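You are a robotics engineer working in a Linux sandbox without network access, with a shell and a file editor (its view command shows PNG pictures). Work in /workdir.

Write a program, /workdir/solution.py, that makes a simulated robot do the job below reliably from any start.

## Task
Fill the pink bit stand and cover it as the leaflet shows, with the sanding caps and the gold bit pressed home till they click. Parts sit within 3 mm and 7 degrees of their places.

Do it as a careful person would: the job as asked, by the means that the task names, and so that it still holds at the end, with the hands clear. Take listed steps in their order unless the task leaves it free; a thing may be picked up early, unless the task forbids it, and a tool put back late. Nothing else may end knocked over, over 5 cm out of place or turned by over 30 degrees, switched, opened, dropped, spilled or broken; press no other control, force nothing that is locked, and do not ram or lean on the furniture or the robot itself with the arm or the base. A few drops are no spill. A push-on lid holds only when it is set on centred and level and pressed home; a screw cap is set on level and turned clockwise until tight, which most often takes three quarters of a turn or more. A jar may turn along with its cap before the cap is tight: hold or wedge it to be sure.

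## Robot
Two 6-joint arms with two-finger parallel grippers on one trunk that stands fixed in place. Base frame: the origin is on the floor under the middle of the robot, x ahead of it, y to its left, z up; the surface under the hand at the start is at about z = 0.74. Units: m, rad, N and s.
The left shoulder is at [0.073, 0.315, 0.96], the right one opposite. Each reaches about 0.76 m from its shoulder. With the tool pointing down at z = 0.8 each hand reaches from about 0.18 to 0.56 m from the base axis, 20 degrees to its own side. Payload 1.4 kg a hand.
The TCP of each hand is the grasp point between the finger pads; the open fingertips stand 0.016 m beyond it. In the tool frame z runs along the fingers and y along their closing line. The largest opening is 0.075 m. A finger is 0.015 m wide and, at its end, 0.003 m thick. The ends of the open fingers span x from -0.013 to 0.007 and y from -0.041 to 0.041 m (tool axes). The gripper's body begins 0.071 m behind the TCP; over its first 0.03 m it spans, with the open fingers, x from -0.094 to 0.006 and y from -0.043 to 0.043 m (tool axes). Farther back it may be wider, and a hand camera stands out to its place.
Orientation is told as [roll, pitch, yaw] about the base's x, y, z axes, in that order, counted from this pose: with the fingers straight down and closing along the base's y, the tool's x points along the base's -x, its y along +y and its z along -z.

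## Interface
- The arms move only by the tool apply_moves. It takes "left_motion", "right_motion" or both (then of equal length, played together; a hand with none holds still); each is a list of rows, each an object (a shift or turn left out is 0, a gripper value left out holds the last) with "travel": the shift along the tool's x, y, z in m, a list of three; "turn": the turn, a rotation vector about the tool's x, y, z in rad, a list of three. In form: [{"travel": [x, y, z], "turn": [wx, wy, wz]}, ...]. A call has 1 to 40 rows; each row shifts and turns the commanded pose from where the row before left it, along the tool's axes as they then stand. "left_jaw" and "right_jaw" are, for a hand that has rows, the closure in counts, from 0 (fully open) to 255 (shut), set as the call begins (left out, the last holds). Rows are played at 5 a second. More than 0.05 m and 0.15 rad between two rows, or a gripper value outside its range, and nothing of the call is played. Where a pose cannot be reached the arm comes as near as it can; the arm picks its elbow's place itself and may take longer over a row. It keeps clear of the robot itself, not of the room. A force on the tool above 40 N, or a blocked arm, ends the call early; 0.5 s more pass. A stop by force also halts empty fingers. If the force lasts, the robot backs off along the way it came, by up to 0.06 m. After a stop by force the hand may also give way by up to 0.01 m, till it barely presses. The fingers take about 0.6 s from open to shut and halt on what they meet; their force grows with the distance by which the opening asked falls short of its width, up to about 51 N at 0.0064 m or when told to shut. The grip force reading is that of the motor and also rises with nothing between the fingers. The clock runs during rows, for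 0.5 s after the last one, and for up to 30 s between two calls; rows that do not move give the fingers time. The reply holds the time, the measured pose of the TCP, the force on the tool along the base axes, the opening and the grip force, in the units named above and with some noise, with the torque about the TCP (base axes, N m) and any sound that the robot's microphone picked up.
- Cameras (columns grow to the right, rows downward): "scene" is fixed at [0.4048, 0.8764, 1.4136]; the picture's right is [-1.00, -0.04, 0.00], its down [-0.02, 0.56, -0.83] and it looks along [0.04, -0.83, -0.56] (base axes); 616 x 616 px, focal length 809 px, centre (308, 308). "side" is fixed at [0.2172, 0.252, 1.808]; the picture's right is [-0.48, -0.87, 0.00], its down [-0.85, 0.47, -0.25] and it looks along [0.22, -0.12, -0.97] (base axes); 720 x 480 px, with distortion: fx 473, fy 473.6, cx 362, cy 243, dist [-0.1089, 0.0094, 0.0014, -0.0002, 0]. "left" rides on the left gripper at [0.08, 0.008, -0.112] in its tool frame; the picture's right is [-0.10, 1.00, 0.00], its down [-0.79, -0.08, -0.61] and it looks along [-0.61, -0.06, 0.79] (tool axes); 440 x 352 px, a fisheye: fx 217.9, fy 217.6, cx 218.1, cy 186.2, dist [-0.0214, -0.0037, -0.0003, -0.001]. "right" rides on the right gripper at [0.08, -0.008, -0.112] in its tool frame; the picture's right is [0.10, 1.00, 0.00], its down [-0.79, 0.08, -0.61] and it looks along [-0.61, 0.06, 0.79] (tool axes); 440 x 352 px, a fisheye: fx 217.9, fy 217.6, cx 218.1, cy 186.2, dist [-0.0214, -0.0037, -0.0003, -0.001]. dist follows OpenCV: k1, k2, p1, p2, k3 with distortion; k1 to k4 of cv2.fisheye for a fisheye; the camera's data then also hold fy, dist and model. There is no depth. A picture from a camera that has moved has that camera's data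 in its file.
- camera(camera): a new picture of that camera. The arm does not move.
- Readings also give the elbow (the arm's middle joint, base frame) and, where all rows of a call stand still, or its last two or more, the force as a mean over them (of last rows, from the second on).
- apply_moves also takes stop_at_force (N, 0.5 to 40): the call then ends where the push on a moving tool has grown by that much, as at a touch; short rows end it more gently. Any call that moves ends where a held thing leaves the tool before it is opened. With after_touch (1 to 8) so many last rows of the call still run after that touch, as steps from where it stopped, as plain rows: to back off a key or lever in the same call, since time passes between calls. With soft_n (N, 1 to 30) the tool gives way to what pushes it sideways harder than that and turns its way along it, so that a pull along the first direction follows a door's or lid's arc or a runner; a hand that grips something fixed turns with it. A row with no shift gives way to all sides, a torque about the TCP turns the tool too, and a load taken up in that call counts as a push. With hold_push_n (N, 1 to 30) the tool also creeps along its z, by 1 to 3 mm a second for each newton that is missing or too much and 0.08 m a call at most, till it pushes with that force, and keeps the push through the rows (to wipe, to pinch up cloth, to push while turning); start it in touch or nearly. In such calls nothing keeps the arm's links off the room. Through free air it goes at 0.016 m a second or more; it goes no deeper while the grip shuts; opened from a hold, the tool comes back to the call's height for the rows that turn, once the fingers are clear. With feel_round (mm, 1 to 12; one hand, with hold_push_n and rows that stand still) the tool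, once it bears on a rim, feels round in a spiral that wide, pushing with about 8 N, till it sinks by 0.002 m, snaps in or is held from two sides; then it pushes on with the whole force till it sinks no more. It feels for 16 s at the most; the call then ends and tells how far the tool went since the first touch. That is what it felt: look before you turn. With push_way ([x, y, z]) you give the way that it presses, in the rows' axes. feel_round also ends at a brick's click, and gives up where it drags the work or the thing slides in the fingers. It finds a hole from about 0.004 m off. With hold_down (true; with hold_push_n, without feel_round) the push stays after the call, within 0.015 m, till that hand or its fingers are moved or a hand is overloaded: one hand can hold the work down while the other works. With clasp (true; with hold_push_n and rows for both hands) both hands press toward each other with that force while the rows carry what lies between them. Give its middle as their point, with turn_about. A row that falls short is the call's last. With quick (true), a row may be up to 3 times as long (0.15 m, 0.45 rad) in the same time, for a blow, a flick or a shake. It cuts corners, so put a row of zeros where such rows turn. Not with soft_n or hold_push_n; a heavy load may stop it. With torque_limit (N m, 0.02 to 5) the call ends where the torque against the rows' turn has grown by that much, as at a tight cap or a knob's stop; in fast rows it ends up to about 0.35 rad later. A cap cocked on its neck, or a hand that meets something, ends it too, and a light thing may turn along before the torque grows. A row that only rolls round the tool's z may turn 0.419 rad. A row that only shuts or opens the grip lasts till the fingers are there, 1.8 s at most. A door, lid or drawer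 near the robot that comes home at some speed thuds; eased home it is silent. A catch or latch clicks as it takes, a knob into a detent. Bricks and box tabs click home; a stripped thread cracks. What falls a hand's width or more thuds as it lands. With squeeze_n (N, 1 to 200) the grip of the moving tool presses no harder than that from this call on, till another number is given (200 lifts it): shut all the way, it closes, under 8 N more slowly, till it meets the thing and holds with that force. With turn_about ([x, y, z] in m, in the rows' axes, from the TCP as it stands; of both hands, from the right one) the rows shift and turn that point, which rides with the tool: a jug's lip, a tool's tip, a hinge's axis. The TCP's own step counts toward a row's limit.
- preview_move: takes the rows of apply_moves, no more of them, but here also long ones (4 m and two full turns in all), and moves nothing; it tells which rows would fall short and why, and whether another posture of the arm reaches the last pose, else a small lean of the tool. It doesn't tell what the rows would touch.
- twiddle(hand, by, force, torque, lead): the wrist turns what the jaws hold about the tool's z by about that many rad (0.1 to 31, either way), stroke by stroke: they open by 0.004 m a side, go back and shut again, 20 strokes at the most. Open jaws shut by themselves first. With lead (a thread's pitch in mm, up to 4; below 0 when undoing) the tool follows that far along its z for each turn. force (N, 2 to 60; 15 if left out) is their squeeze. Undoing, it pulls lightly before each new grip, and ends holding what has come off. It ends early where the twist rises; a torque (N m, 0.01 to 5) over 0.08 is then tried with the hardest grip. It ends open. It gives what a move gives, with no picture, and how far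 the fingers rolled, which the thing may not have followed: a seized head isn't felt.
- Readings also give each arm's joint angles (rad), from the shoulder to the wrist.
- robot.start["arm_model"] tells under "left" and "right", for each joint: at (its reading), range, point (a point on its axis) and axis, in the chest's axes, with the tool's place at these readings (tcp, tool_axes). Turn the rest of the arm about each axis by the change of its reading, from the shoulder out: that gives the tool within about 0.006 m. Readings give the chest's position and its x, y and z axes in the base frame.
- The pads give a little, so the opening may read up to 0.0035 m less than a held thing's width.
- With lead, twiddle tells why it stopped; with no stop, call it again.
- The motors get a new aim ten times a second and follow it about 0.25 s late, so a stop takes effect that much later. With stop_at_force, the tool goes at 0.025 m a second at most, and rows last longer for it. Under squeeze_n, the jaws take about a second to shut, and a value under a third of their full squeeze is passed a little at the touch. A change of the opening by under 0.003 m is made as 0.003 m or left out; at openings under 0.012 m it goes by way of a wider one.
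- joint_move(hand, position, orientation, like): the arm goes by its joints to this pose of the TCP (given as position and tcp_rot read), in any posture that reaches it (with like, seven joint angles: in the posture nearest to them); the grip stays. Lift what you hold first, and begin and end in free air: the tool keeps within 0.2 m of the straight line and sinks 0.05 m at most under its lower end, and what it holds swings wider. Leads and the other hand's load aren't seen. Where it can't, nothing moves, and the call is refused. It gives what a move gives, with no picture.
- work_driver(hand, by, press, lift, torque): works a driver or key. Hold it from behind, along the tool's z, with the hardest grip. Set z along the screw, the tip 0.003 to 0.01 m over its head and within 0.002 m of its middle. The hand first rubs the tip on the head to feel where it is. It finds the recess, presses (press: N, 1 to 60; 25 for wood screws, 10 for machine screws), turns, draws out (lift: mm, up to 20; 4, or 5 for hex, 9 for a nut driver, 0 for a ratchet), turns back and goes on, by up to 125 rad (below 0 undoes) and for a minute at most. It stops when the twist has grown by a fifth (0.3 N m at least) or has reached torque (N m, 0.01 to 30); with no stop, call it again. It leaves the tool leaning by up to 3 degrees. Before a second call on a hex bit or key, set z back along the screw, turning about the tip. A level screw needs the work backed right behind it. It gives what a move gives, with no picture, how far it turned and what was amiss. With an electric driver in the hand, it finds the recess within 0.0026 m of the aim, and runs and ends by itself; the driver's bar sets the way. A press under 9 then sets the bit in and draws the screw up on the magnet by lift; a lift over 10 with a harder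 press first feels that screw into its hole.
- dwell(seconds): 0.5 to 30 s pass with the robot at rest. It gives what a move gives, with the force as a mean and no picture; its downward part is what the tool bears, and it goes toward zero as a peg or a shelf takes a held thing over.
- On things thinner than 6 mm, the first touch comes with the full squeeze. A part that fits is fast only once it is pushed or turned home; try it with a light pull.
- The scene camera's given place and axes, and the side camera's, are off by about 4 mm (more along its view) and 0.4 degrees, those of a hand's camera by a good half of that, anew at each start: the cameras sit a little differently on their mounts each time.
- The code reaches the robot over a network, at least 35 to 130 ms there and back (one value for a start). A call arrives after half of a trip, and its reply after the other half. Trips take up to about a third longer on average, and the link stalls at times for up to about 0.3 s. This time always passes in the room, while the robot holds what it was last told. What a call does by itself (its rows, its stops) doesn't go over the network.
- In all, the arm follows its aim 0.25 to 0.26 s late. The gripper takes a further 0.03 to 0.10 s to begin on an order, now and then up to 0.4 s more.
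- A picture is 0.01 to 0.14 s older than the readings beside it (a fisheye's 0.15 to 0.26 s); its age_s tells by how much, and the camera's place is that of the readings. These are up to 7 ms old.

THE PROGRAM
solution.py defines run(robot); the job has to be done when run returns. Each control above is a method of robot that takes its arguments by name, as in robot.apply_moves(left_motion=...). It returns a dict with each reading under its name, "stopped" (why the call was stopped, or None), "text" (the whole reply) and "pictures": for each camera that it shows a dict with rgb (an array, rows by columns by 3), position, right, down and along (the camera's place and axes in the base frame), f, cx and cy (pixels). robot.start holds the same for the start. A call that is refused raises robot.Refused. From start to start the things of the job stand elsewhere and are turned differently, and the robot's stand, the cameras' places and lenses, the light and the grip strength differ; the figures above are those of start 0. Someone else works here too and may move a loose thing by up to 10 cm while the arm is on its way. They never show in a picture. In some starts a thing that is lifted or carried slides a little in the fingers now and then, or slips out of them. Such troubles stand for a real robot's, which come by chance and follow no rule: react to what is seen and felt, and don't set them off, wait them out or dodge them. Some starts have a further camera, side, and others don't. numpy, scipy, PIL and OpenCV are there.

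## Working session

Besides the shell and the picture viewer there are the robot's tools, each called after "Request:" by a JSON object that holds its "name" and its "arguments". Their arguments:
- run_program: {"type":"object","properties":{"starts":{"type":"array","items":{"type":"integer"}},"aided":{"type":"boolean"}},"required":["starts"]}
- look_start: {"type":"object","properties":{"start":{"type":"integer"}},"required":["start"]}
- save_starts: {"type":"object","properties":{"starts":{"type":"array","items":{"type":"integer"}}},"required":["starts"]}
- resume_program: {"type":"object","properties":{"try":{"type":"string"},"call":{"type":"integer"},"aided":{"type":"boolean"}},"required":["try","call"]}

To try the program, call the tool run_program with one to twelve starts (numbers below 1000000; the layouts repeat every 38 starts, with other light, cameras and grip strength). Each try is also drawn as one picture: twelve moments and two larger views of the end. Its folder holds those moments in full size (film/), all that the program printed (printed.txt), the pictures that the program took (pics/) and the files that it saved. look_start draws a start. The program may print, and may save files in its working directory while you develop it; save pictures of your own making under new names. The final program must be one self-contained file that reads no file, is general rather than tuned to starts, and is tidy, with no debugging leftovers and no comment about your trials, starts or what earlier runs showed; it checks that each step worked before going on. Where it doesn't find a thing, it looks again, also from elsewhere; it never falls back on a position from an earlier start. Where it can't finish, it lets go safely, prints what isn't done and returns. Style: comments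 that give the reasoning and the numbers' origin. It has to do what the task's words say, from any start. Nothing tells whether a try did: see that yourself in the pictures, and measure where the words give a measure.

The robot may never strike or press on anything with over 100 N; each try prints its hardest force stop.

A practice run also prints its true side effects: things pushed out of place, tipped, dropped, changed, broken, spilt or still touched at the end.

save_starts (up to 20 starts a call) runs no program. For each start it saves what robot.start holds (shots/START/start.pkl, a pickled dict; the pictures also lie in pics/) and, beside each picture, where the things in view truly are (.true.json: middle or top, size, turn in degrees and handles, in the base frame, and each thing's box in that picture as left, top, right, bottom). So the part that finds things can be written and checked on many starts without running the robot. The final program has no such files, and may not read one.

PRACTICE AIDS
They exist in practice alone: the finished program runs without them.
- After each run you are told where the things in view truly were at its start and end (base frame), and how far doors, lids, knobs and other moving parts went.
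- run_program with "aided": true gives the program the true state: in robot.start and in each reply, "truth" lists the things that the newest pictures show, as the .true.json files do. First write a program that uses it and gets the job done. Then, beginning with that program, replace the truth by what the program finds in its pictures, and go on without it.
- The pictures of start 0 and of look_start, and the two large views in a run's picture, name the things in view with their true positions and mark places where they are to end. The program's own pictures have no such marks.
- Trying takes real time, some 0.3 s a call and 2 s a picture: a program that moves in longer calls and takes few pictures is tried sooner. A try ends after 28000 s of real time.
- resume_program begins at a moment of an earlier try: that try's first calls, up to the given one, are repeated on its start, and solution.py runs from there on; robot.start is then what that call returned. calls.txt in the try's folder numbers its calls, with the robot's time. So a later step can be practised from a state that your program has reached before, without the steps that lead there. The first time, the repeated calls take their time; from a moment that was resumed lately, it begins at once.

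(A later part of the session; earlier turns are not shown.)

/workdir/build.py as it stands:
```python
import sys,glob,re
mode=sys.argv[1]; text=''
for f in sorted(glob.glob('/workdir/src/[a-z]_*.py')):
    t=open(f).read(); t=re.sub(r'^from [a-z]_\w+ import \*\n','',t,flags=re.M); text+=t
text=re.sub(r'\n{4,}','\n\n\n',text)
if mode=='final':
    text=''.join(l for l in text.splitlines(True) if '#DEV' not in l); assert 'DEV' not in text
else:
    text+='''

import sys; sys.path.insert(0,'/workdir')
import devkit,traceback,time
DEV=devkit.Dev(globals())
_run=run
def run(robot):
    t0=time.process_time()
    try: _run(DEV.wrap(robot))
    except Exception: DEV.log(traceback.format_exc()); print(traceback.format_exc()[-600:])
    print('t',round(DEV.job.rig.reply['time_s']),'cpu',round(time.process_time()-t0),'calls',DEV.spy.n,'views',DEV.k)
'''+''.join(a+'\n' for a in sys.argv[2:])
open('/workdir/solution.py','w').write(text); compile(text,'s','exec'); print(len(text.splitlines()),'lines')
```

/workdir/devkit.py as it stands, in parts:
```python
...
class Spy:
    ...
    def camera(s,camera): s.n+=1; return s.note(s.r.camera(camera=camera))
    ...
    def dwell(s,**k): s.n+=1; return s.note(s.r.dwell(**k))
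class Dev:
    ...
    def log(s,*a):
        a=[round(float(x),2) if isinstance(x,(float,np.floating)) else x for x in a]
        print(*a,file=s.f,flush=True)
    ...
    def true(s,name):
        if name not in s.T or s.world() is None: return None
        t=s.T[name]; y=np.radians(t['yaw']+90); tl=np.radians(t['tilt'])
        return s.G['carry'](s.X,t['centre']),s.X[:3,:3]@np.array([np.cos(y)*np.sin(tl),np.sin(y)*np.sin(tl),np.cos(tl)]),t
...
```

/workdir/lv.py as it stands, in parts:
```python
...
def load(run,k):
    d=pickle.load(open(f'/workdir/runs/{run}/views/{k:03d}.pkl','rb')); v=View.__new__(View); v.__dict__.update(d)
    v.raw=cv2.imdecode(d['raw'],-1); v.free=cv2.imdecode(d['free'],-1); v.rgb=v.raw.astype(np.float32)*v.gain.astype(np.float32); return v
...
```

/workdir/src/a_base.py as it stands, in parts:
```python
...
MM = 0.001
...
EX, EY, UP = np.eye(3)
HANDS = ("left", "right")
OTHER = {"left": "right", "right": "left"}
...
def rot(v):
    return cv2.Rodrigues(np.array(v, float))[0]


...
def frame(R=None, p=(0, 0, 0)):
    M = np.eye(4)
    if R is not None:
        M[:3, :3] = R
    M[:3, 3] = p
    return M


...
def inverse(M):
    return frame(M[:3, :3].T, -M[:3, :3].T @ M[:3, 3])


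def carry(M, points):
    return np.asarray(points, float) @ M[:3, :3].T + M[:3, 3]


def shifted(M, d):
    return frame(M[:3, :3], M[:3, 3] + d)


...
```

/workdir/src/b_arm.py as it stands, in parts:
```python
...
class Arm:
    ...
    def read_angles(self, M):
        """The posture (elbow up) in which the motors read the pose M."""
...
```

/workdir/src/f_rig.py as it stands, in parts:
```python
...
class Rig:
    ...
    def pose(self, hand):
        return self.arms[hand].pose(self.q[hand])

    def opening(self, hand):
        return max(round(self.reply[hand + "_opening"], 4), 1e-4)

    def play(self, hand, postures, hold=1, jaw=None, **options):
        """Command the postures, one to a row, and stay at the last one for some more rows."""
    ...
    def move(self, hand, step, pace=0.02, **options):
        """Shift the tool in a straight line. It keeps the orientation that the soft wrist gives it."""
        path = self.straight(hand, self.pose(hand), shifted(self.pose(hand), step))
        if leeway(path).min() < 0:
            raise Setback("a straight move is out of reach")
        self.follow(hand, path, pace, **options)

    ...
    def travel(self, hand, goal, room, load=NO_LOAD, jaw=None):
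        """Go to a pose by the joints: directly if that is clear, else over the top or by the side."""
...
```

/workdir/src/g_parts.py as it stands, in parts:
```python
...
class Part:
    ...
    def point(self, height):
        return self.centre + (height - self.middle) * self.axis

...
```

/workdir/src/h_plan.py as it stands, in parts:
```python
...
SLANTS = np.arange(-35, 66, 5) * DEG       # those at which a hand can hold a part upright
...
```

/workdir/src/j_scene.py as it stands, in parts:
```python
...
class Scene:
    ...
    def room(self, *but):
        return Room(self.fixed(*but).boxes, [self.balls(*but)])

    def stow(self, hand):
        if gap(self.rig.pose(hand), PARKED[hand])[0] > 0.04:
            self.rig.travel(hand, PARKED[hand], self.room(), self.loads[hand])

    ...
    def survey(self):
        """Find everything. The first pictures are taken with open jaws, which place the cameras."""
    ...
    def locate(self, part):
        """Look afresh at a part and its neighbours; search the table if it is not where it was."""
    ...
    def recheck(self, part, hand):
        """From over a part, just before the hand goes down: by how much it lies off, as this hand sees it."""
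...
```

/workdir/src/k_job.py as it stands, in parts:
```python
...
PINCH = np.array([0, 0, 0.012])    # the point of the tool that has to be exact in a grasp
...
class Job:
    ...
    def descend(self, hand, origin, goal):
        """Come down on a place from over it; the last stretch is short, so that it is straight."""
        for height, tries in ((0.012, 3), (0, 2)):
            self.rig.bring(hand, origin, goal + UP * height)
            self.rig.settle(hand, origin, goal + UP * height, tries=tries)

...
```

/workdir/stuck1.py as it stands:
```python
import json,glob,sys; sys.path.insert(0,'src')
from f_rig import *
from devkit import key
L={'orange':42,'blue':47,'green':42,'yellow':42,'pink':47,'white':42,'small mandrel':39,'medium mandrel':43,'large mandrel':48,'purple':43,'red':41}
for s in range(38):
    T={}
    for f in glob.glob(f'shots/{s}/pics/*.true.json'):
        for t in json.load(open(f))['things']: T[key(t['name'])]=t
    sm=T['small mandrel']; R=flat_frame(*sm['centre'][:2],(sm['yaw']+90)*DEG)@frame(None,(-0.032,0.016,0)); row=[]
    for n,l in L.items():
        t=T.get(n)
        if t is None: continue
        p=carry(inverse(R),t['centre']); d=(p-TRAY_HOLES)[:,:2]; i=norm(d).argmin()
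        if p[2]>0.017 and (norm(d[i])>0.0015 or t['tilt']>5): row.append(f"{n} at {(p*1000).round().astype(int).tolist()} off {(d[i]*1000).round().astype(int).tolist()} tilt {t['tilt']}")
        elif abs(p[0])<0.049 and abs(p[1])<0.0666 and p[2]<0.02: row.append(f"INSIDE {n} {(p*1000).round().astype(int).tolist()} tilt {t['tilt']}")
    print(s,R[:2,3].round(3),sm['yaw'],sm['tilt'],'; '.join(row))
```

View /workdir/start0/pics/000_scene.png

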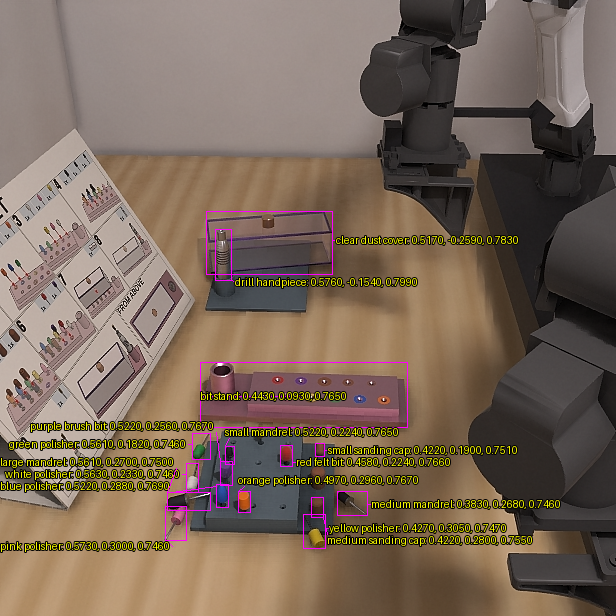

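```bash
cd /workdir; OMP_NUM_THREADS=1 python stuck1.py; cat runs/019_start0/calls.txt | sed -n 36,60p | cut -c1-200
```

```text
0 [0.5 0.2] -90.0 0 orange at [7, 56, 27] off [7, 8] tilt 4
1 [0.5 0.1] -90.0 0 
2 [0.5 0.2] -90.0 0 green at [4, -12, 28] off [4, 4] tilt 0
3 [0.5 0.2] -90.0 0 orange at [-22, 60, 26] off [10, 12] tilt 3
4 [0.5 0.1] -90.0 0 medium mandrel at [48, 63, 27] off [16, 15] tilt 7
5 [0.5 0.2] -90.0 0 purple at [9, 7, 27] off [9, -9] tilt 0
6 [0.5 0.2] -90.0 0 green at [-3, -18, 27] off [-3, -2] tilt 0; yellow at [-5, 32, 28] off [-5, 16] tilt 0
7 [0.5 0.2] -90.0 0 
8 [0.5 0.2] -90.0 0 purple at [-51, 11, 28] off [-19, -5] tilt 90
9 [0.5 0.2] -90.0 0 
10 [0.5 0.2] -90.0 0 pink at [32, -65, 28] off [0, -17] tilt 90; purple at [4, 44, 27] off [4, -4] tilt 0
11 [0.5 0.1] -90.0 0 
12 [0.5 0.3] -90.0 0 green at [-41, -58, 26] off [-9, -10] tilt 2
13 [0.5 0.2] -90.0 0 purple at [3, 32, 28] off [3, 16] tilt 0
14 [0.5 0.2] -90.0 0 white at [-2, 19, 27] off [-2, 3] tilt 0; large mandrel at [31, -68, 24] off [-1, -20] tilt 0
15 [0.5 0.1] -90.0 0 
16 [0.5 0.2] -90.0 0 
17 [0.5 0.2] -90.0 0 
18 [0.5 0.1] -90.0 0 
19 [0.5 0.2] -90.0 0 
20 [0.5 0.2] -90.0 0 medium mandrel at [-36, 0, 28] off [-4, 16] tilt 0
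21 [0.5 0.2] -88.0 0 green at [-38, 21, 28] off [-6, 5] tilt 0
22 [0.5 0.1] -90.0 0 
23 [0.5 0.2] -90.0 0 large mandrel at [37, 73, 26] off [5, 25] tilt 179
24 [0.5 0.3] -90.0 0 
25 [0.5 0.1] -93.0 0 green at [33, -69, 20] off [1, -21] tilt 23
26 [0.5 0.2] -90.0 0 large mandrel at [-24, 56, 29] off [8, 8] tilt 1
27 [0.5 0.2] -90.0 0 
28 [0.5 0.2] -90.0 0 blue at [-16, 49, 30] off [16, 1] tilt 0; yellow at [-48, 8, 27] off [-16, -8] tilt 8; pink at [-26, -32, 30] off [6, 16] tilt 0
29 [0.5 0.1] -90.0 0 blue at [34, -64, 28] off [2, -16] tilt 90
30 [0.5 0.2] -90.0 0 
31 [0.5 0.1] -90.0 0 white at [-37, 11, 28] off [-5, -5] tilt 0
32 [0.5 0.1] -90.0 0 
33 [0.5 0.2] -89.0 0 white at [-36, 12, 27] off [-4, -4] tilt 0
34 [0.5 0.2] -90.0 0 green at [-4, -12, 28] off [-4, 4] tilt 0
35 [0.5 0.3] -90.0 0 blue at [23, 58, 29] off [-9, 10] tilt 1
36 [0.5 0.1] -90.0 0 
37 [0.5 0.2] -90.0 0 
36 89.1 s camera
37 107.7 s apply_moves
38 107.9 s camera
39 112.3 s apply_moves
40 112.3 s camera
41 117.2 s apply_moves
42 117.2 s camera
43 123.9 s apply_moves
44 124.0 s camera
45 125.4 s apply_moves
46 126.5 s apply_moves
47 127.3 s apply_moves
48 127.3 s camera
49 129.3 s apply_moves
50 130.5 s apply_moves
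51 131.7 s apply_moves
52 134.3 s apply_moves
53 137.1 s apply_moves
54 137.2 s camera
55 142.4 s apply_moves
56 142.5 s camera
57 146.2 s apply_moves
58 146.2 s camera
59 154.5 s apply_moves
60 154.6 s camera
```

```bash
cd /workdir; cat > exp_a.py <<'EOF'
def work(self):
    rig,scene=self.rig,self.scene
    scene.survey()
    name={0:'orange',2:'green',13:'purple',14:'white',3:'orange',5:'purple',28:'blue',6:'yellow'}[DEV.start%38]
    part=self.parts[name]; scene.locate(part)
    plan=self.plan(part,{h:0.1*SLANTS**2 for h in HANDS}); hand=plan.hand
    DEV.plan('take',part,plan)
    scene.stow(OTHER[hand]); rig.travel(hand, shifted(plan.pose, UP * 0.034), scene.room(), jaw=plan.opening)
    shift=scene.recheck(part,hand); self.descend(hand,PINCH,carry(plan.pose,PINCH)+shift)
    rig.play(hand, [], hold=6, jaw=0, squeeze_n=200)
    z0=rig.pose(hand)[2,3]
    def state(tag):
        rig.robot.camera(camera='scene')
        T=DEV.T
        DEV.log(tag,'hand dz',(rig.pose(hand)[2,3]-z0)/MM,'F',rig.reply[hand+'_contact_force'],'open',rig.opening(hand)/MM,[(n,round((T[n]['centre'][2]-DEV.T1[n]['centre'][2])*1000,1),T[n]['tilt']) for n in (name,'small mandrel','red','blue') if n in T and n in DEV.T1])
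    rig.robot.camera(camera='scene'); DEV.T1=dict(DEV.T)
    state('grasped')
    def wig(axis,amp,n,per):
        M=rig.aim[hand]; piv=(rig.aim[hand]@inverse(rig.pose(hand))@frame(None,part.point(0.012)+UP*(rig.pose(hand)[2,3]-z0)))[:3,3]
        a=np.concatenate([np.sin(np.arange(1,per+1)/per*2*np.pi)*amp]*n)
        rig.play(hand,[rig.arms[hand].read_angles(frame(None,piv)@frame(rot(axis*x))@frame(None,-piv)@M) for x in a],hold=2)
    try:
        for k in range(3):
            rig.move(hand,UP*0.003,0.004); state('lift')
        rig.robot.dwell(seconds=5); state('dwell')
        for k in range(2): wig(UP,0.18,4,8); state('twist')
        for k in range(2): wig(EX,0.12,3,8); state('rock x')
        for k in range(2): wig(EY,0.12,3,8); state('rock y')
        for k in range(3):
            rig.move(hand,UP*0.004,0.004); state('lift')
            wig(EX,0.12,2,8); wig(EY,0.12,2,8); state('rock')
    except Setback as s: DEV.log('SETBACK',s); state('end')
    raise SystemError
Job.work=work
EOF
python build.py dev "$(cat exp_a.py)"
```

```text
2517 lines
```

Request:
{"name": "run_program", "arguments": {"starts": [0,2,13,14], "aided": true}}

```text
start 0: the program ran to its end; ended at 43 s after 16 calls; force stops 0; side effects: none; picture: runs/020_start0/film.png
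truly, at the start (base frame, m): bit stand middle [0.443, 0.093, 0.765], turned -1.0 degrees; orange polisher middle [0.497, 0.296, 0.767], turned -113.0 degrees; blue polisher middle [0.522, 0.288, 0.769], turned -90.0 degrees; green polisher middle [0.561, 0.182, 0.746], turned 166.0 degrees; yellow polisher middle [0.427, 0.305, 0.747], turned -155.0 degrees; pink polisher middle [0.573, 0.3, 0.746], turned 165.0 degrees; white polisher middle [0.563, 0.233, 0.746], turned -2.0 degrees; small mandrel middle [0.522, 0.224, 0.765], turned -90.0 degrees; medium mandrel middle [0.383, 0.268, 0.746], turned -136.0 degrees; large mandrel middle [0.561, 0.27, 0.75], turned 101.0 degrees; purple brush bit middle [0.522, 0.256, 0.767], turned -90.0 degrees; red felt bit middle [0.458, 0.224, 0.766], turned -90.0 degrees; drill handpiece middle [0.576, -0.154, 0.799], turned -90.0 degrees; clear dust cover middle [0.517, -0.259, 0.783], turned -169.0 degrees; small sanding cap middle [0.422, 0.19, 0.751], turned 180.0 degrees; medium sanding cap middle [0.422, 0.28, 0.755], turned -90.0 degrees
truly, at the end (base frame, m): bit stand middle [0.443, 0.093, 0.765], turned -1.0 degrees; orange polisher middle [0.497, 0.296, 0.767], turned -113.0 degrees; blue polisher middle [0.522, 0.288, 0.769], turned -90.0 degrees; green polisher middle [0.561, 0.182, 0.746], turned 166.0 degrees; yellow polisher middle [0.427, 0.305, 0.747], turned -155.0 degrees; pink polisher middle [0.573, 0.3, 0.746], turned 165.0 degrees; white polisher middle [0.563, 0.233, 0.746], turned -2.0 degrees; small mandrel middle [0.522, 0.224, 0.765], turned -90.0 degrees; medium mandrel middle [0.383, 0.268, 0.746], turned -136.0 degrees; large mandrel middle [0.561, 0.27, 0.75], turned 101.0 degrees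; purple brush bit middle [0.522, 0.256, 0.767], turned -90.0 degrees; red felt bit middle [0.458, 0.224, 0.766], turned -90.0 degrees; drill handpiece middle [0.576, -0.154, 0.799], turned -90.0 degrees; clear dust cover middle [0.517, -0.259, 0.783], turned -169.0 degrees; small sanding cap middle [0.422, 0.19, 0.751], turned 180.0 degrees; medium sanding cap middle [0.422, 0.28, 0.755], turned -90.0 degrees
, jaw=jaw)
    ~~~~~~~~~~^^^^^^^^^^^^^^^^^^^^^^^^^^^^^^^
  File "solution.py", line 1133, in travel
    return self.follow(hand, path, jaw=jaw, hold=2)
           ~~~~~~~~~~~^^^^^^^^^^^^^^^^^^^^^^^^^^^^^
  File "solution.py", line 1063, in follow
    self.play(hand, np.stack([np.interp(marks[1:], way, joint) for joint in path.T], 1), **options)
    ~~~~~~~~~^^^^^^^^^^^^^^^^^^^^^^^^^^^^^^^^^^^^^^^^^^^^^^^^^^^^^^^^^^^^^^^^^^^^^^^^^^^^^^^^^^^^^^
  File "solution.py", line 1043, in play
    raise Setback(f"the {hand} arm stopped: {trouble}")
<run_path>.Setback: the right arm stopped: out of reach

t 43 cpu 1 calls 16 views 6

start 2: the program ran to its end; ended at 209 s after 88 calls; force stops 0; side effects: none; picture: runs/020_start2/film.png
truly, at the start (base frame, m): bit stand middle [0.461, -0.027, 0.765], turned -139.0 degrees; orange polisher middle [0.56, 0.188, 0.747], turned 136.0 degrees; blue polisher middle [0.522, 0.238, 0.769], turned -90.0 degrees; green polisher middle [0.494, 0.178, 0.768], turned 108.0 degrees; yellow polisher middle [0.49, 0.206, 0.767], turned -90.0 degrees; pink polisher middle [0.522, 0.142, 0.769], turned -90.0 degrees; white polisher middle [0.458, 0.238, 0.767], turned -90.0 degrees; small mandrel middle [0.522, 0.174, 0.765], turned -90.0 degrees; medium mandrel middle [0.426, 0.262, 0.754], turned 81.0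 degrees; large mandrel middle [0.591, 0.167, 0.748], turned -137.0 degrees; purple brush bit middle [0.522, 0.206, 0.767], turned -90.0 degrees; red felt bit middle [0.562, 0.227, 0.746], turned 175.0 degrees; drill handpiece middle [0.579, -0.226, 0.799], turned -87.0 degrees; clear dust cover middle [0.431, -0.345, 0.782], turned 61.0 degrees; small sanding cap middle [0.422, 0.15, 0.753], turned -90.0 degrees; medium sanding cap middle [0.617, 0.186, 0.746], turned 58.0 degrees
truly, at the end (base frame, m): bit stand middle [0.461, -0.027, 0.765], turned -139.0 degrees; orange polisher middle [0.599, 0.208, 0.746], turned -13.0 degrees; blue polisher middle [0.542, 0.197, 0.77], turned -89.0 degrees; green polisher middle [0.491, 0.159, 0.781], turned 83.0 degrees; yellow polisher middle [0.499, 0.183, 0.767], turned -91.0 degrees; pink polisher middle [0.498, 0.112, 0.769], turned -94.0 degrees; white polisher middle [0.485, 0.227, 0.767], turned -88.0 degrees; small mandrel middle [0.513, 0.141, 0.765], turned -99.0 degrees; medium mandrel middle [0.454, 0.279, 0.746], turned 67.0 degrees; large mandrel middle [0.614, 0.149, 0.748], turned -104.0 degrees; purple brush bit middle [0.528, 0.169, 0.768], turned -94.0 degrees; red felt bit middle [0.593, 0.242, 0.746], turned -137.0 degrees; drill handpiece middle [0.579, -0.226, 0.799], turned -87.0 degrees; clear dust cover middle [0.431, -0.345, 0.782], turned 61.0 degrees; small sanding cap middle [0.424, 0.076, 0.745], turned -46.0 degrees; medium sanding cap middle [0.617, 0.186, 0.746], turned 58.0 degrees
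Traceback (most recent call last):
  File "solution.py", line 2481, in run
    try: _run(DEV.wrap(robot))
         ~~~~^^^^^^^^^^^^^^^^^
  File "solution.py", line 2468, in run
    job.work()
    ~~~~~~~~^^
  File "solution.py", line 2516, in work
    raise SystemError
SystemError

t 209 cpu 25 calls 88 views 20

start 13: the program ran to its end; ended at 148 s after 64 calls; force stops 0; side effects: none; picture: runs/020_start13/film.png
truly, at the start (base frame, m): bit stand middle [0.466, -0.059, 0.765], turned 154.0 degrees; orange polisher middle [0.573, 0.118, 0.746], turned 77.0 degrees; blue polisher middle [0.502, 0.301, 0.746], turned -4.0 degrees; green polisher middle [0.431, 0.146, 0.752], turned -170.0 degrees; yellow polisher middle [0.582, 0.248, 0.746], turned -176.0 degrees; pink polisher middle [0.522, 0.142, 0.769], turned -90.0 degrees; white polisher middle [0.458, 0.238, 0.767], turned -90.0 degrees; small mandrel middle [0.522, 0.174, 0.765], turned -90.0 degrees; medium mandrel middle [0.586, 0.209, 0.746], turned 165.0 degrees; large mandrel middle [0.409, 0.264, 0.753], turned -2.0 degrees; purple brush bit middle [0.493, 0.222, 0.768], turned 30.0 degrees; red felt bit middle [0.553, 0.176, 0.752], turned 7.0 degrees; drill handpiece middle [0.571, -0.218, 0.799], turned -86.0 degrees; clear dust cover middle [0.442, -0.32, 0.781], turned -53.0 degrees; small sanding cap middle [0.501, 0.115, 0.745], turned -145.0 degrees; medium sanding cap middle [0.422, 0.23, 0.755], turned -90.0 degrees
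truly, at the end (base frame, m): bit stand middle [0.466, -0.059, 0.765], turned 154.0 degrees; orange polisher middle [0.598, 0.126, 0.746], turned 0.0 degrees; blue polisher middle [0.488, 0.323, 0.746], turned 147.0 degrees; green polisher middle [0.607, 0.22, 0.752], turned -46.0 degrees; yellow polisher middle [0.612, 0.269, 0.746], turned -150.0 degrees; pink polisher middle [0.556, 0.3, 0.769], turned 47.0 degrees; white polisher middle [0.495, 0.202, 0.767], turned 47.0 degrees; small mandrel middle [0.527, 0.286, 0.766], turned 47.0 degrees; medium mandrel middle [0.618, 0.237, 0.746], turned 34.0 degrees; large mandrel middle [0.393, 0.138, 0.748], turned -105.0 degrees; purple brush bit middle [0.495, 0.239, 0.77], turned 137.0 degrees; red felt bit middle [0.594, 0.282, 0.746], turned 37.0 degrees; drill handpiece middle [0.571, -0.218, 0.799], turned -86.0 degrees; clear dust cover middle [0.442, -0.32, 0.781], turned -53.0 degrees; small sanding cap middle [0.585, 0.116, 0.745], turned 13.0 degrees; medium sanding cap middle [0.555, 0.144, 0.747], turned 22.0 degrees
Traceback (most recent call last):
  File "solution.py", line 2481, in run
    try: _run(DEV.wrap(robot))
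         ~~~~^^^^^^^^^^^^^^^^^
  File "solution.py", line 2468, in run
    job.work()
    ~~~~~~~~^^
  File "solution.py", line 2516, in work
    raise SystemError
SystemError

t 148 cpu 24 calls 64 views 20

start 14: the program ran to its end; ended at 157 s after 68 calls; force stops 0; side effects: none; picture: runs/020_start14/film.png
truly, at the start (base frame, m): bit stand middle [0.485, -0.003, 0.765], turned -10.0 degrees; orange polisher middle [0.621, 0.25, 0.745], turned 148.0 degrees; blue polisher middle [0.507, 0.159, 0.746], turned -77.0 degrees; green polisher middle [0.616, 0.208, 0.746], turned 178.0 degrees; yellow polisher middle [0.435, 0.137, 0.746], turned 80.0 degrees; pink polisher middle [0.614, 0.292, 0.746], turned 137.0 degrees; white polisher middle [0.538, 0.259, 0.767], turned -163.0 degrees; small mandrel middle [0.572, 0.224, 0.765], turned -90.0 degrees; medium mandrel middle [0.508, 0.256, 0.767], turned -90.0 degrees; large mandrel middle [0.571, 0.172, 0.764], turned -107.0 degrees; purple brush bit middle [0.458, 0.309, 0.747], turned -136.0 degrees; red felt bit middle [0.5, 0.359, 0.746], turned -77.0 degrees; drill handpiece middle [0.623, -0.19, 0.799], turned -87.0 degrees; clear dust cover middle [0.544, -0.254, 0.783], turned -87.0 degrees; small sanding cap middle [0.485, 0.238, 0.751], turned 2.0 degrees; medium sanding cap middle [0.472, 0.28, 0.755], turned -90.0 degrees
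truly, at the end (base frame, m): bit stand middle [0.485, -0.003, 0.765], turned -10.0 degrees; orange polisher middle [0.648, 0.353, 0.746], turned -32.0 degrees; blue polisher middle [0.512, 0.137, 0.746], turned 95.0 degrees; green polisher middle [0.648, 0.208, 0.746], turned 179.0 degrees; yellow polisher middle [0.435, 0.137, 0.746], turned 80.0 degrees; pink polisher middle [0.602, 0.348, 0.746], turned 87.0 degrees; white polisher middle [0.554, 0.267, 0.767], turned -68.0 degrees; small mandrel middle [0.585, 0.304, 0.766], turned 27.0 degrees; medium mandrel middle [0.559, 0.237, 0.768], turned 27.0 degrees; large mandrel middle [0.651, 0.147, 0.748], turned -109.0 degrees; purple brush bit middle [0.453, 0.304, 0.746], turned -150.0 degrees; red felt bit middle [0.5, 0.359, 0.746], turned -77.0 degrees; drill handpiece middle [0.623, -0.19, 0.799], turned -87.0 degrees; clear dust cover middle [0.544, -0.254, 0.783], turned -87.0 degrees; small sanding cap middle [0.524, 0.212, 0.751], turned -83.0 degrees; medium sanding cap middle [0.52, 0.198, 0.755], turned 4.0 degrees
Traceback (most recent call last):
  File "solution.py", line 2481, in run
    try: _run(DEV.wrap(robot))
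         ~~~~^^^^^^^^^^^^^^^^^
  File "solution.py", line 2468, in run
    job.work()
    ~~~~~~~~^^
  File "solution.py", line 2516, in work
    raise SystemError
SystemError

t 157 cpu 22 calls 68 views 22
```

```bash
cd /workdir; for s in 2 13 14; do echo == $s; grep -v '^  fit\|^  \[v' runs/020_start$s/log.txt | head -30 | cut -c1-200; done; tail -22 runs/020_start0/log.txt | head -12; cat runs/020_start0/calls.txt | tail -3
```

```text
== 2
take green left risk 0.01 slant 0 w 12.0 open 26 z [-0.0, -0.0, -1.0] foot [-2.9  0.  39.5] h [28.9]
recheck 0.74 1.0 [ 0.4 -0.8  0. ] ['tray']
grasped hand dz 0.0 F [2.2, -0.3, 0.4] open 10.5 [('green', 0.0, 0), ('small mandrel', 0.0, 0), ('red', 0.0, 90), ('blue', 0.0, 0)]
lift hand dz 0.79 F [0.6, 0.0, -1.7] open 10.5 [('green', 0.0, 0), ('small mandrel', 0.0, 0), ('red', 0.0, 90), ('blue', 0.0, 0)]
lift hand dz 2.69 F [4.4, -1.2, -4.2] open 10.5 [('green', 0.0, 0), ('small mandrel', 0.0, 1), ('red', 0.0, 90), ('blue', 1.0, 2)]
lift hand dz 4.79 F [0.4, -0.8, -3.5] open 10.7 [('green', 1.0, 0), ('small mandrel', 1.0, 2), ('red', 0.0, 90), ('blue', 1.0, 1)]
dwell hand dz 4.79 F [0.4, -0.8, -3.5] open 10.7 [('green', 3.0, 1), ('small mandrel', 1.0, 3), ('red', 0.0, 90), ('blue', 0.0, 3)]
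twist hand dz 7.89 F [-3.5, 1.0, -0.5] open 10.5 [('green', 4.0, 0), ('small mandrel', 1.0, 3), ('red', 0.0, 90), ('blue', 0.0, 3)]
twist hand dz 7.75 F [-5.4, 0.8, -1.9] open 10.3 [('green', 6.0, 1), ('small mandrel', 0.0, 4), ('red', 0.0, 90), ('blue', 0.0, 4)]
rock x hand dz 8.79 F [-2.2, 1.0, -1.6] open 10.3 [('green', 6.0, 2), ('small mandrel', 1.0, 1), ('red', 0.0, 90), ('blue', 0.0, 4)]
rock x hand dz 8.97 F [-4.9, 1.8, 0.0] open 10.3 [('green', 7.0, 1), ('small mandrel', 0.0, 4), ('red', 0.0, 90), ('blue', 0.0, 3)]
rock y hand dz 9.56 F [6.0, -1.9, 0.0] open 10.0 [('green', 8.0, 1), ('small mandrel', 0.0, 4), ('red', 0.0, 90), ('blue', 0.0, 0)]
rock y hand dz 9.77 F [-5.0, 0.6, -1.3] open 10.3 [('green', 8.0, 0), ('small mandrel', 0.0, 3), ('red', 0.0, 90), ('blue', 1.0, 3)]
lift hand dz 10.46 F [-0.4, 0.7, -4.6] open 10.5 [('green', 9.0, 1), ('small mandrel', 1.0, 4), ('red', 0.0, 90), ('blue', 1.0, 3)]
rock hand dz 12.15 F [-4.0, 2.0, -1.3] open 10.0 [('green', 10.0, 0), ('small mandrel', 1.0, 3), ('red', 0.0, 90), ('blue', 0.0, 3)]
lift hand dz 14.24 F [0.9, -0.2, -3.3] open 10.5 [('green', 11.0, 1), ('small mandrel', 2.0, 3), ('red', 0.0, 90), ('blue', 1.0, 4)]
rock hand dz 15.36 F [-5.0, 1.4, -2.9] open 10.3 [('green', 12.0, 2), ('small mandrel', 2.0, 1), ('red', 0.0, 90), ('blue', 1.0, 4)]
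lift hand dz 17.73 F [-1.8, 0.7, -3.8] open 10.3 [('green', 14.0, 1), ('small mandrel', 3.0, 3), ('red', 0.0, 90), ('blue', 1.0, 3)]
   << 87 ['stopped in row 18 (left hand): the held thing left the tool; the commanded pose is now the measured one'] stopped in row 18 (left hand): the held thing left the tool; the commanded pose is 
SETBACK the left arm stopped: stopped in row 18 (left hand): the held thing left the tool; the commanded pose is now the measured one
end hand dz 20.91 F [-1.6, 0.8, 0.9] open 0.1 [('green', 13.0, 2), ('small mandrel', 0.0, 0), ('red', 0.0, 90), ('blue', 1.0, 2)]
Traceback (most recent call last):
  File "solution.py", line 2481, in run
    try: _run(DEV.wrap(robot))
         ~~~~^^^^^^^^^^^^^^^^^
  File "solution.py", line 2468, in run
    job.work()
    ~~~~~~~~^^
  File "solution.py", line 2516, in work
    raise SystemError
== 13
take purple left risk 0.00 slant -0 w 12.0 open 33 z [0.0, 0.0, -1.0] foot [-4.2  0.  40.5] h [29.8]
recheck 0.69 1.0 [ 0.4 -0.8  0. ] ['tray']
grasped hand dz 0.0 F [-0.8, 0.6, 1.1] open 10.7 [('purple', 0.0, 1), ('small mandrel', 0.0, 0), ('red', 0.0, 90), ('blue', 0.0, 90)]
lift hand dz 0.73 F [-2.3, 1.3, -4.1] open 10.7 [('purple', 0.0, 0), ('small mandrel', 0.0, 1), ('red', 0.0, 90), ('blue', 0.0, 90)]
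lift hand dz 2.17 F [0.6, 0.1, -2.5] open 10.7 [('purple', 1.0, 1), ('small mandrel', 1.0, 0), ('red', 1.0, 91), ('blue', 0.0, 90)]
lift hand dz 5.7 F [2.2, -0.5, -5.1] open 10.7 [('purple', 4.0, 2), ('small mandrel', 3.0, 5), ('red', -6.0, 90), ('blue', 0.0, 90)]
dwell hand dz 5.7 F [2.2, -0.5, -5.1] open 10.7 [('purple', 4.0, 2), ('small mandrel', 2.0, 2), ('red', -6.0, 90), ('blue', 0.0, 90)]
   << 63 ['stopped in row 7 (left hand): the held thing left the tool; the commanded pose is now the measured one'] stopped in row 7 (left hand): the held thing left the tool; the commanded pose is no
SETBACK the left arm stopped: stopped in row 7 (left hand): the held thing left the tool; the commanded pose is now the measured one
end hand dz 8.23 F [0.5, -0.5, 1.1] open 0.1 [('purple', 2.0, 0), ('small mandrel', 1.0, 3), ('red', -6.0, 90), ('blue', 0.0, 90)]
Traceback (most recent call last):
  File "solution.py", line 2481, in run
    try: _run(DEV.wrap(robot))
         ~~~~^^^^^^^^^^^^^^^^^
  File "solution.py", line 2468, in run
    job.work()
    ~~~~~~~~^^
  File "solution.py", line 2516, in work
    raise SystemError
SystemError

== 14
take white left risk 0.01 slant 8 w 12.0 open 35 z [0.13, 0.05, -0.99] foot [ 2.5  0.  39.8] h [28.4]
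recheck 0.49 1.0 [-0.  -0.4  0. ] ['tray']
grasped hand dz 0.0 F [0.3, -0.5, 0.5] open 10.6 [('white', 0.0, 0), ('small mandrel', 0.0, 0), ('red', 0.0, 90), ('blue', 0.0, 90)]
lift hand dz 1.54 F [-0.2, 0.4, -1.7] open 10.8 [('white', 0.0, 0), ('small mandrel', 1.0, 1), ('red', 0.0, 90), ('blue', 0.0, 90)]
lift hand dz 2.52 F [3.4, 0.6, -3.1] open 10.8 [('white', 0.0, 0), ('small mandrel', 1.0, 0), ('red', 0.0, 90), ('blue', 0.0, 90)]
lift hand dz 4.91 F [-0.5, 1.4, -3.6] open 11.2 [('white', 2.0, 1), ('small mandrel', 2.0, 1), ('red', 0.0, 90), ('blue', 0.0, 90)]
dwell hand dz 4.91 F [-0.5, 1.4, -3.6] open 11.2 [('white', 0.0, 1), ('small mandrel', 1.0, 3), ('red', 0.0, 90), ('blue', 0.0, 90)]
   << 67 ['stopped in row 1 (left hand): the held thing left the tool; the commanded pose is now the measured one'] stopped in row 1 (left hand): the held thing left the tool; the commanded pose is no
SETBACK the left arm stopped: stopped in row 1 (left hand): the held thing left the tool; the commanded pose is now the measured one
end hand dz 8.49 F [1.1, -0.7, 0.1] open 0.1 [('white', 0.0, 1), ('small mandrel', 1.0, 3), ('red', 0.0, 90), ('blue', 0.0, 90)]
Traceback (most recent call last):
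  File "solution.py", line 2481, in run
    try: _run(DEV.wrap(robot))
         ~~~~^^^^^^^^^^^^^^^^^
  File "solution.py", line 2468, in run
    job.work()
    ~~~~~~~~^^
  File "solution.py", line 2516, in work
    raise SystemError
SystemError

    ~~~~~~~~^^
  File "solution.py", line 2486, in work
    scene.survey()
    ~~~~~~~~~~~~^^
  File "solution.py", line 1931, in survey
    self.find_landmark(name, "right", jaw=WIDE_OPEN)
    ~~~~~~~~~~~~~~~~~~^^^^^^^^^^^^^^^^^^^^^^^^^^^^^^
  File "solution.py", line 1920, in find_landmark
    views = self.scan(spot, 2, WIDE, marks, hand if spot is first else None, 60 * DEG, **options)
  File "solution.py", line 1907, in scan
    rig.travel(hand, poses[i], room, jaw=jaw)
    ~~~~~~~~~~^^^^^^^^^^^^^^^^^^^^^^^^^^^^^^^
14 39.6 s apply_moves
15 39.6 s camera
16 42.7 s apply_moves
```

View /workdir/runs/020_start13/film.png

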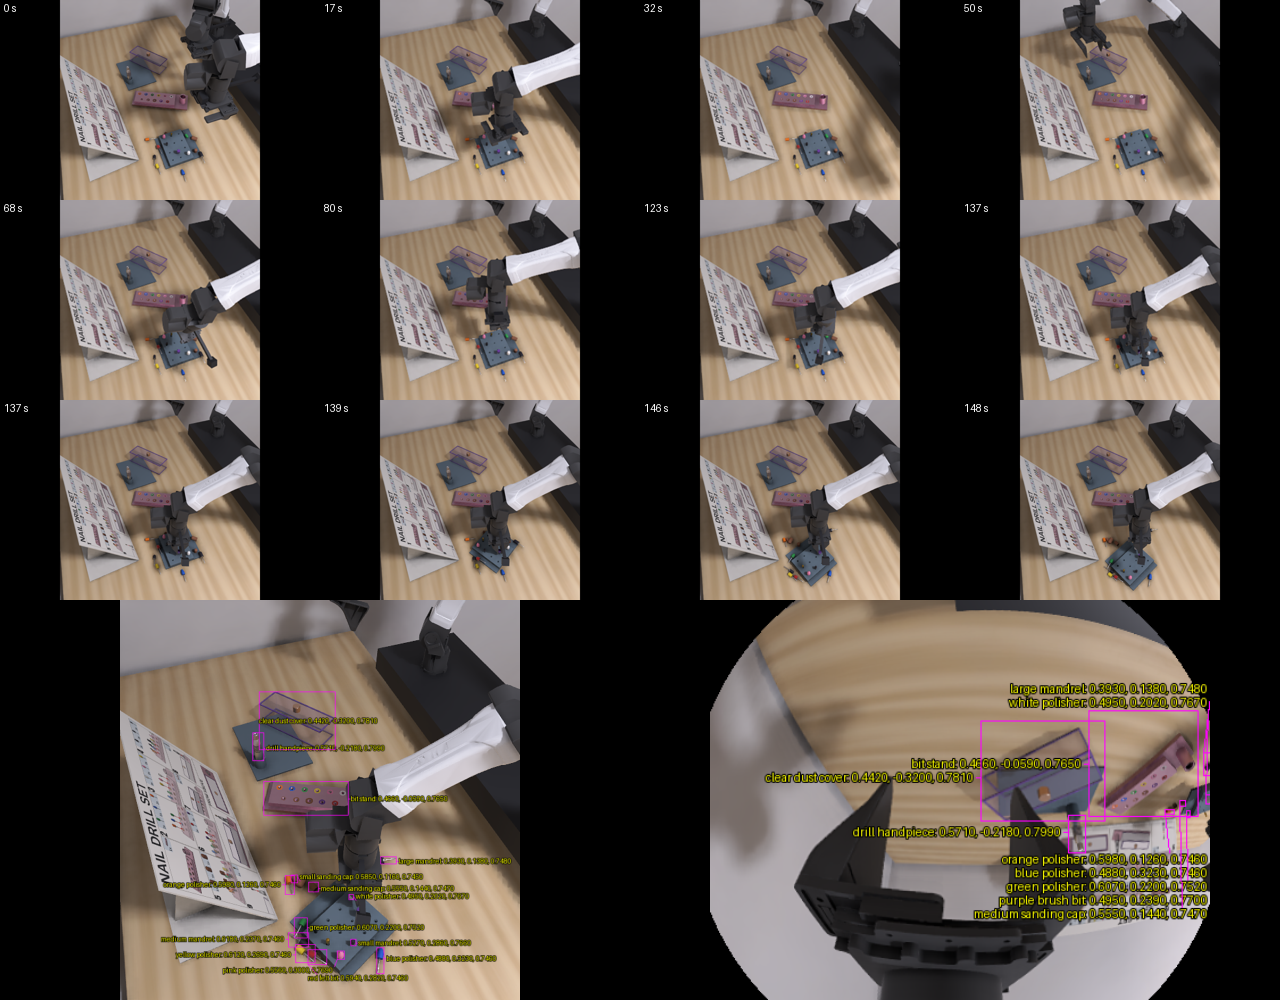

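```bash
cd /workdir; ls runs/020_start13/ runs/020_start13/film runs/020_start13/pics | head -70; tail -12 runs/020_start13/calls.txt
```

```text
runs/020_start13/:
calls.txt
film
film.png
log.txt
pics
printed.txt
solution.py
views

runs/020_start13/film:
00_0s.png
01_17s.png
02_32s.png
03_50s.png
04_68s.png
05_80s.png
06_123s.png
07_137s.png
08_137s.png
09_139s.png
10_146s.png
11_148s.png

runs/020_start13/pics:
000_left.json
000_left.png
000_right.json
000_right.png
000_scene.json
000_scene.png
000_side.json
000_side.png
005_left.json
005_left.png
008_left.json
008_left.png
010_left.json
010_left.png
013_left.json
013_left.png
017_right.json
017_right.png
020_right.json
020_right.png
022_right.json
022_right.png
025_right.json
025_right.png
027_right.json
027_right.png
030_right.json
030_right.png
034_left.json
034_left.png
036_left.json
036_left.png
039_left.json
039_left.png
042_left.json
042_left.png
044_left.json
044_left.png
047_left.json
047_left.png
050_left.json
050_left.png
052_left.json
052_left.png
055_left.json
53 136.8 s camera
54 136.9 s camera
55 138.0 s apply_moves
56 138.1 s camera
57 139.1 s apply_moves
58 139.2 s camera
59 140.3 s apply_moves
60 140.4 s camera
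61 146.0 s dwell
62 146.1 s camera
63 148.0 s apply_moves
64 148.1 s camera
```

```bash
cd /workdir; cat plan2.py reach2.py | cut -c1-260; python - <<'EOF'
import json,glob
for s in range(38):
    T={}
    for f in glob.glob(f'/workdir/shots/{s}/pics/*.true.json'):
        for t in json.load(open(f))['things']: T[t['name']]=t
    print(s,round(T['small mandrel']['centre'][0]-0.032,3),round(T['small mandrel']['centre'][1]+0.016,3),end=' | ')
EOF
```

```text
from det3 import *
if __name__=='__main__':
  parts=make_parts()
  for s in map(int,sys.argv[1:]):
    V,truth,T=survey(s); tw,X=truth_world(truth,T); B=boxes_of(T); res=pickle.load(open(f'cache_fit{s}.pkl','rb'))
    for n,p in parts.items(): p.centre,p.axis=res.get(n,(np.array([0.3,0.6,0.746]),EX)); p.come_to_rest(B)
    S=T.body('stand'); t0=time.time(); row=[]
    for n,part in parts.items():
        fixed=Room(B,[box_balls(b) for b in B]); loose=Room([],[p.balls() for p in parts.values()])
        if n in HOLES: G=S@frame(None,HOLES[n]-UP*0.010)
        elif part.is_cap: G=S@frame(None,HOLES[n.replace('cap','mandrel')]+UP*0.02)
        else: G=S@frame(None,CUP+UP*0.05)
        others=Room([],[p.balls() for p in parts.values() if p is not part and not (part.is_cap and p.name==n.replace('cap','mandrel'))])
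        on={h:goal_risks(T.arms[h],part,G,fixed,others) for h in HANDS}
        d=min([best_grasp(T.arms[h],h,part,on[h],fixed,loose) for h in HANDS],key=lambda p:p.risk); x=''
        if d.risk>0.18:
            a=min([best_grasp(T.arms[h],h,part,None,fixed,loose) for h in HANDS],key=lambda p:p.risk)
            x=f'/{a.risk:.2f}'+('' if a.held is None else 'e' if a.width==part.length else 's' if a.width<3*MM else '')
            if a.risk<9: l,F=best_lay(T.arms,a,part,{h:on[h][18] for h in HANDS},fixed,others); x+=f'+{l.risk:.2f}'
            if a.risk>0.3: x='**'+x
        if part.axis[2]<0.9 or d.risk>0.1: row.append(f'{n[:3]}{"^" if part.axis[2]>0.9 else "_"}{d.risk if d.risk<1 else 9:.2f}{x}'.replace('0.','.').replace('9.00',''))
        part.put(G@frame(None,-UP*0.004))
    print(s,round(time.time()-t0),' '.join(row),flush=True)
import json,glob,sys; sys.path.insert(0,'src')
from j_scene import *
from sv import key
arms={h:Arm(h) for h in HANDS}
for s in range(38):
    T={}
    for f in glob.glob(f'shots/{s}/pics/*.true.json'):
        d=json.load(open(f)); d=d if isinstance(d,list) else d.get('things',d)
        for t in d: T[key(t['name'])]=t
    st=T['stand']; S=flat_frame(*st['centre'][:2],st['yaw']*DEG)@frame(None,(-0.0243,0,0))
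    c=T['cover']; C=flat_frame(*c['centre'][:2],c['yaw']*DEG); H=np.array(T['handpiece']['centre'])
    row=f"{s} stand {S[:2,3].round(2)} {st['yaw']:.0f} cover {C[:2,3].round(2)} {c['yaw']:.0f} hp {H[:2].round(2)}"
    az,tl=[a.ravel() for a in np.meshgrid(np.arange(0,360,10)*DEG,np.arange(-30,61,5)*DEG)]
    P=placed(tool_axes(az,tl),C[:3,3]+UP*0.072,(0,0,0.011))
    def free(h,P,up):
        Q=P.copy(); Q[:,2,3]+=up; return np.minimum(leeway(arms[h].angles(P)),leeway(arms[h].angles(Q)))
    for h in HANDS:
        ok=np.any([(free(h,P,0.075)>0.1)&(free(h,S@frame(rot(UP*k*np.pi),UP*0.004)@inverse(C)@P,0.075)>0.1) for k in (0,1)],0)
        row+=f" | {h[0]} cover {np.abs(tl[ok]).min()/DEG if ok.any() else -1:.0f}"
        ts=[]
        for sg in (1,-1):
          cup=carry(S,(0.125*sg,0,0.066))
          for t in np.arange(0,81,5)*DEG:
            R=tool_axes(np.arange(0,360,10)*DEG,t)
            if (free(h,placed(R,H+UP*0.005,(0,0,0.008)),0.06)>0.1).any() and (free(h,placed(R,cup,(0,0,0.008)),0.06)>0.1).any(): ts.append(round(t/DEG)); break
          else: ts.append(-1)
        row+=f" hp {ts}"
    print(row)
0 0.49 0.24 | 1 0.54 0.09 | 2 0.49 0.19 | 3 0.49 0.19 | 4 0.49 0.14 | 5 0.49 0.19 | 6 0.49 0.19 | 7 0.54 0.24 | 8 0.49 0.19 | 9 0.49 0.24 | 10 0.49 0.24 | 11 0.49 0.14 | 12 0.54 0.29 | 13 0.49 0.19 | 14 0.54 0.24 | 15 0.49 0.09 | 16 0.49 0.19 | 17 0.54 0.24 | 18 0.54 0.14 | 19 0.49 0.19 | 20 0.49 0.19 | 21 0.484 0.188 | 22 0.54 0.14 | 23 0.49 0.19 | 24 0.49 0.29 | 25 0.496 0.088 | 26 0.49 0.19 | 27 0.49 0.19 | 28 0.49 0.19 | 29 0.49 0.09 | 30 0.49 0.19 | 31 0.54 0.14 | 32 0.49 0.09 | 33 0.492 0.198 | 34 0.49 0.19 | 35 0.49 0.29 | 36 0.49 0.09 | 37 0.49 0.19 | 
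```

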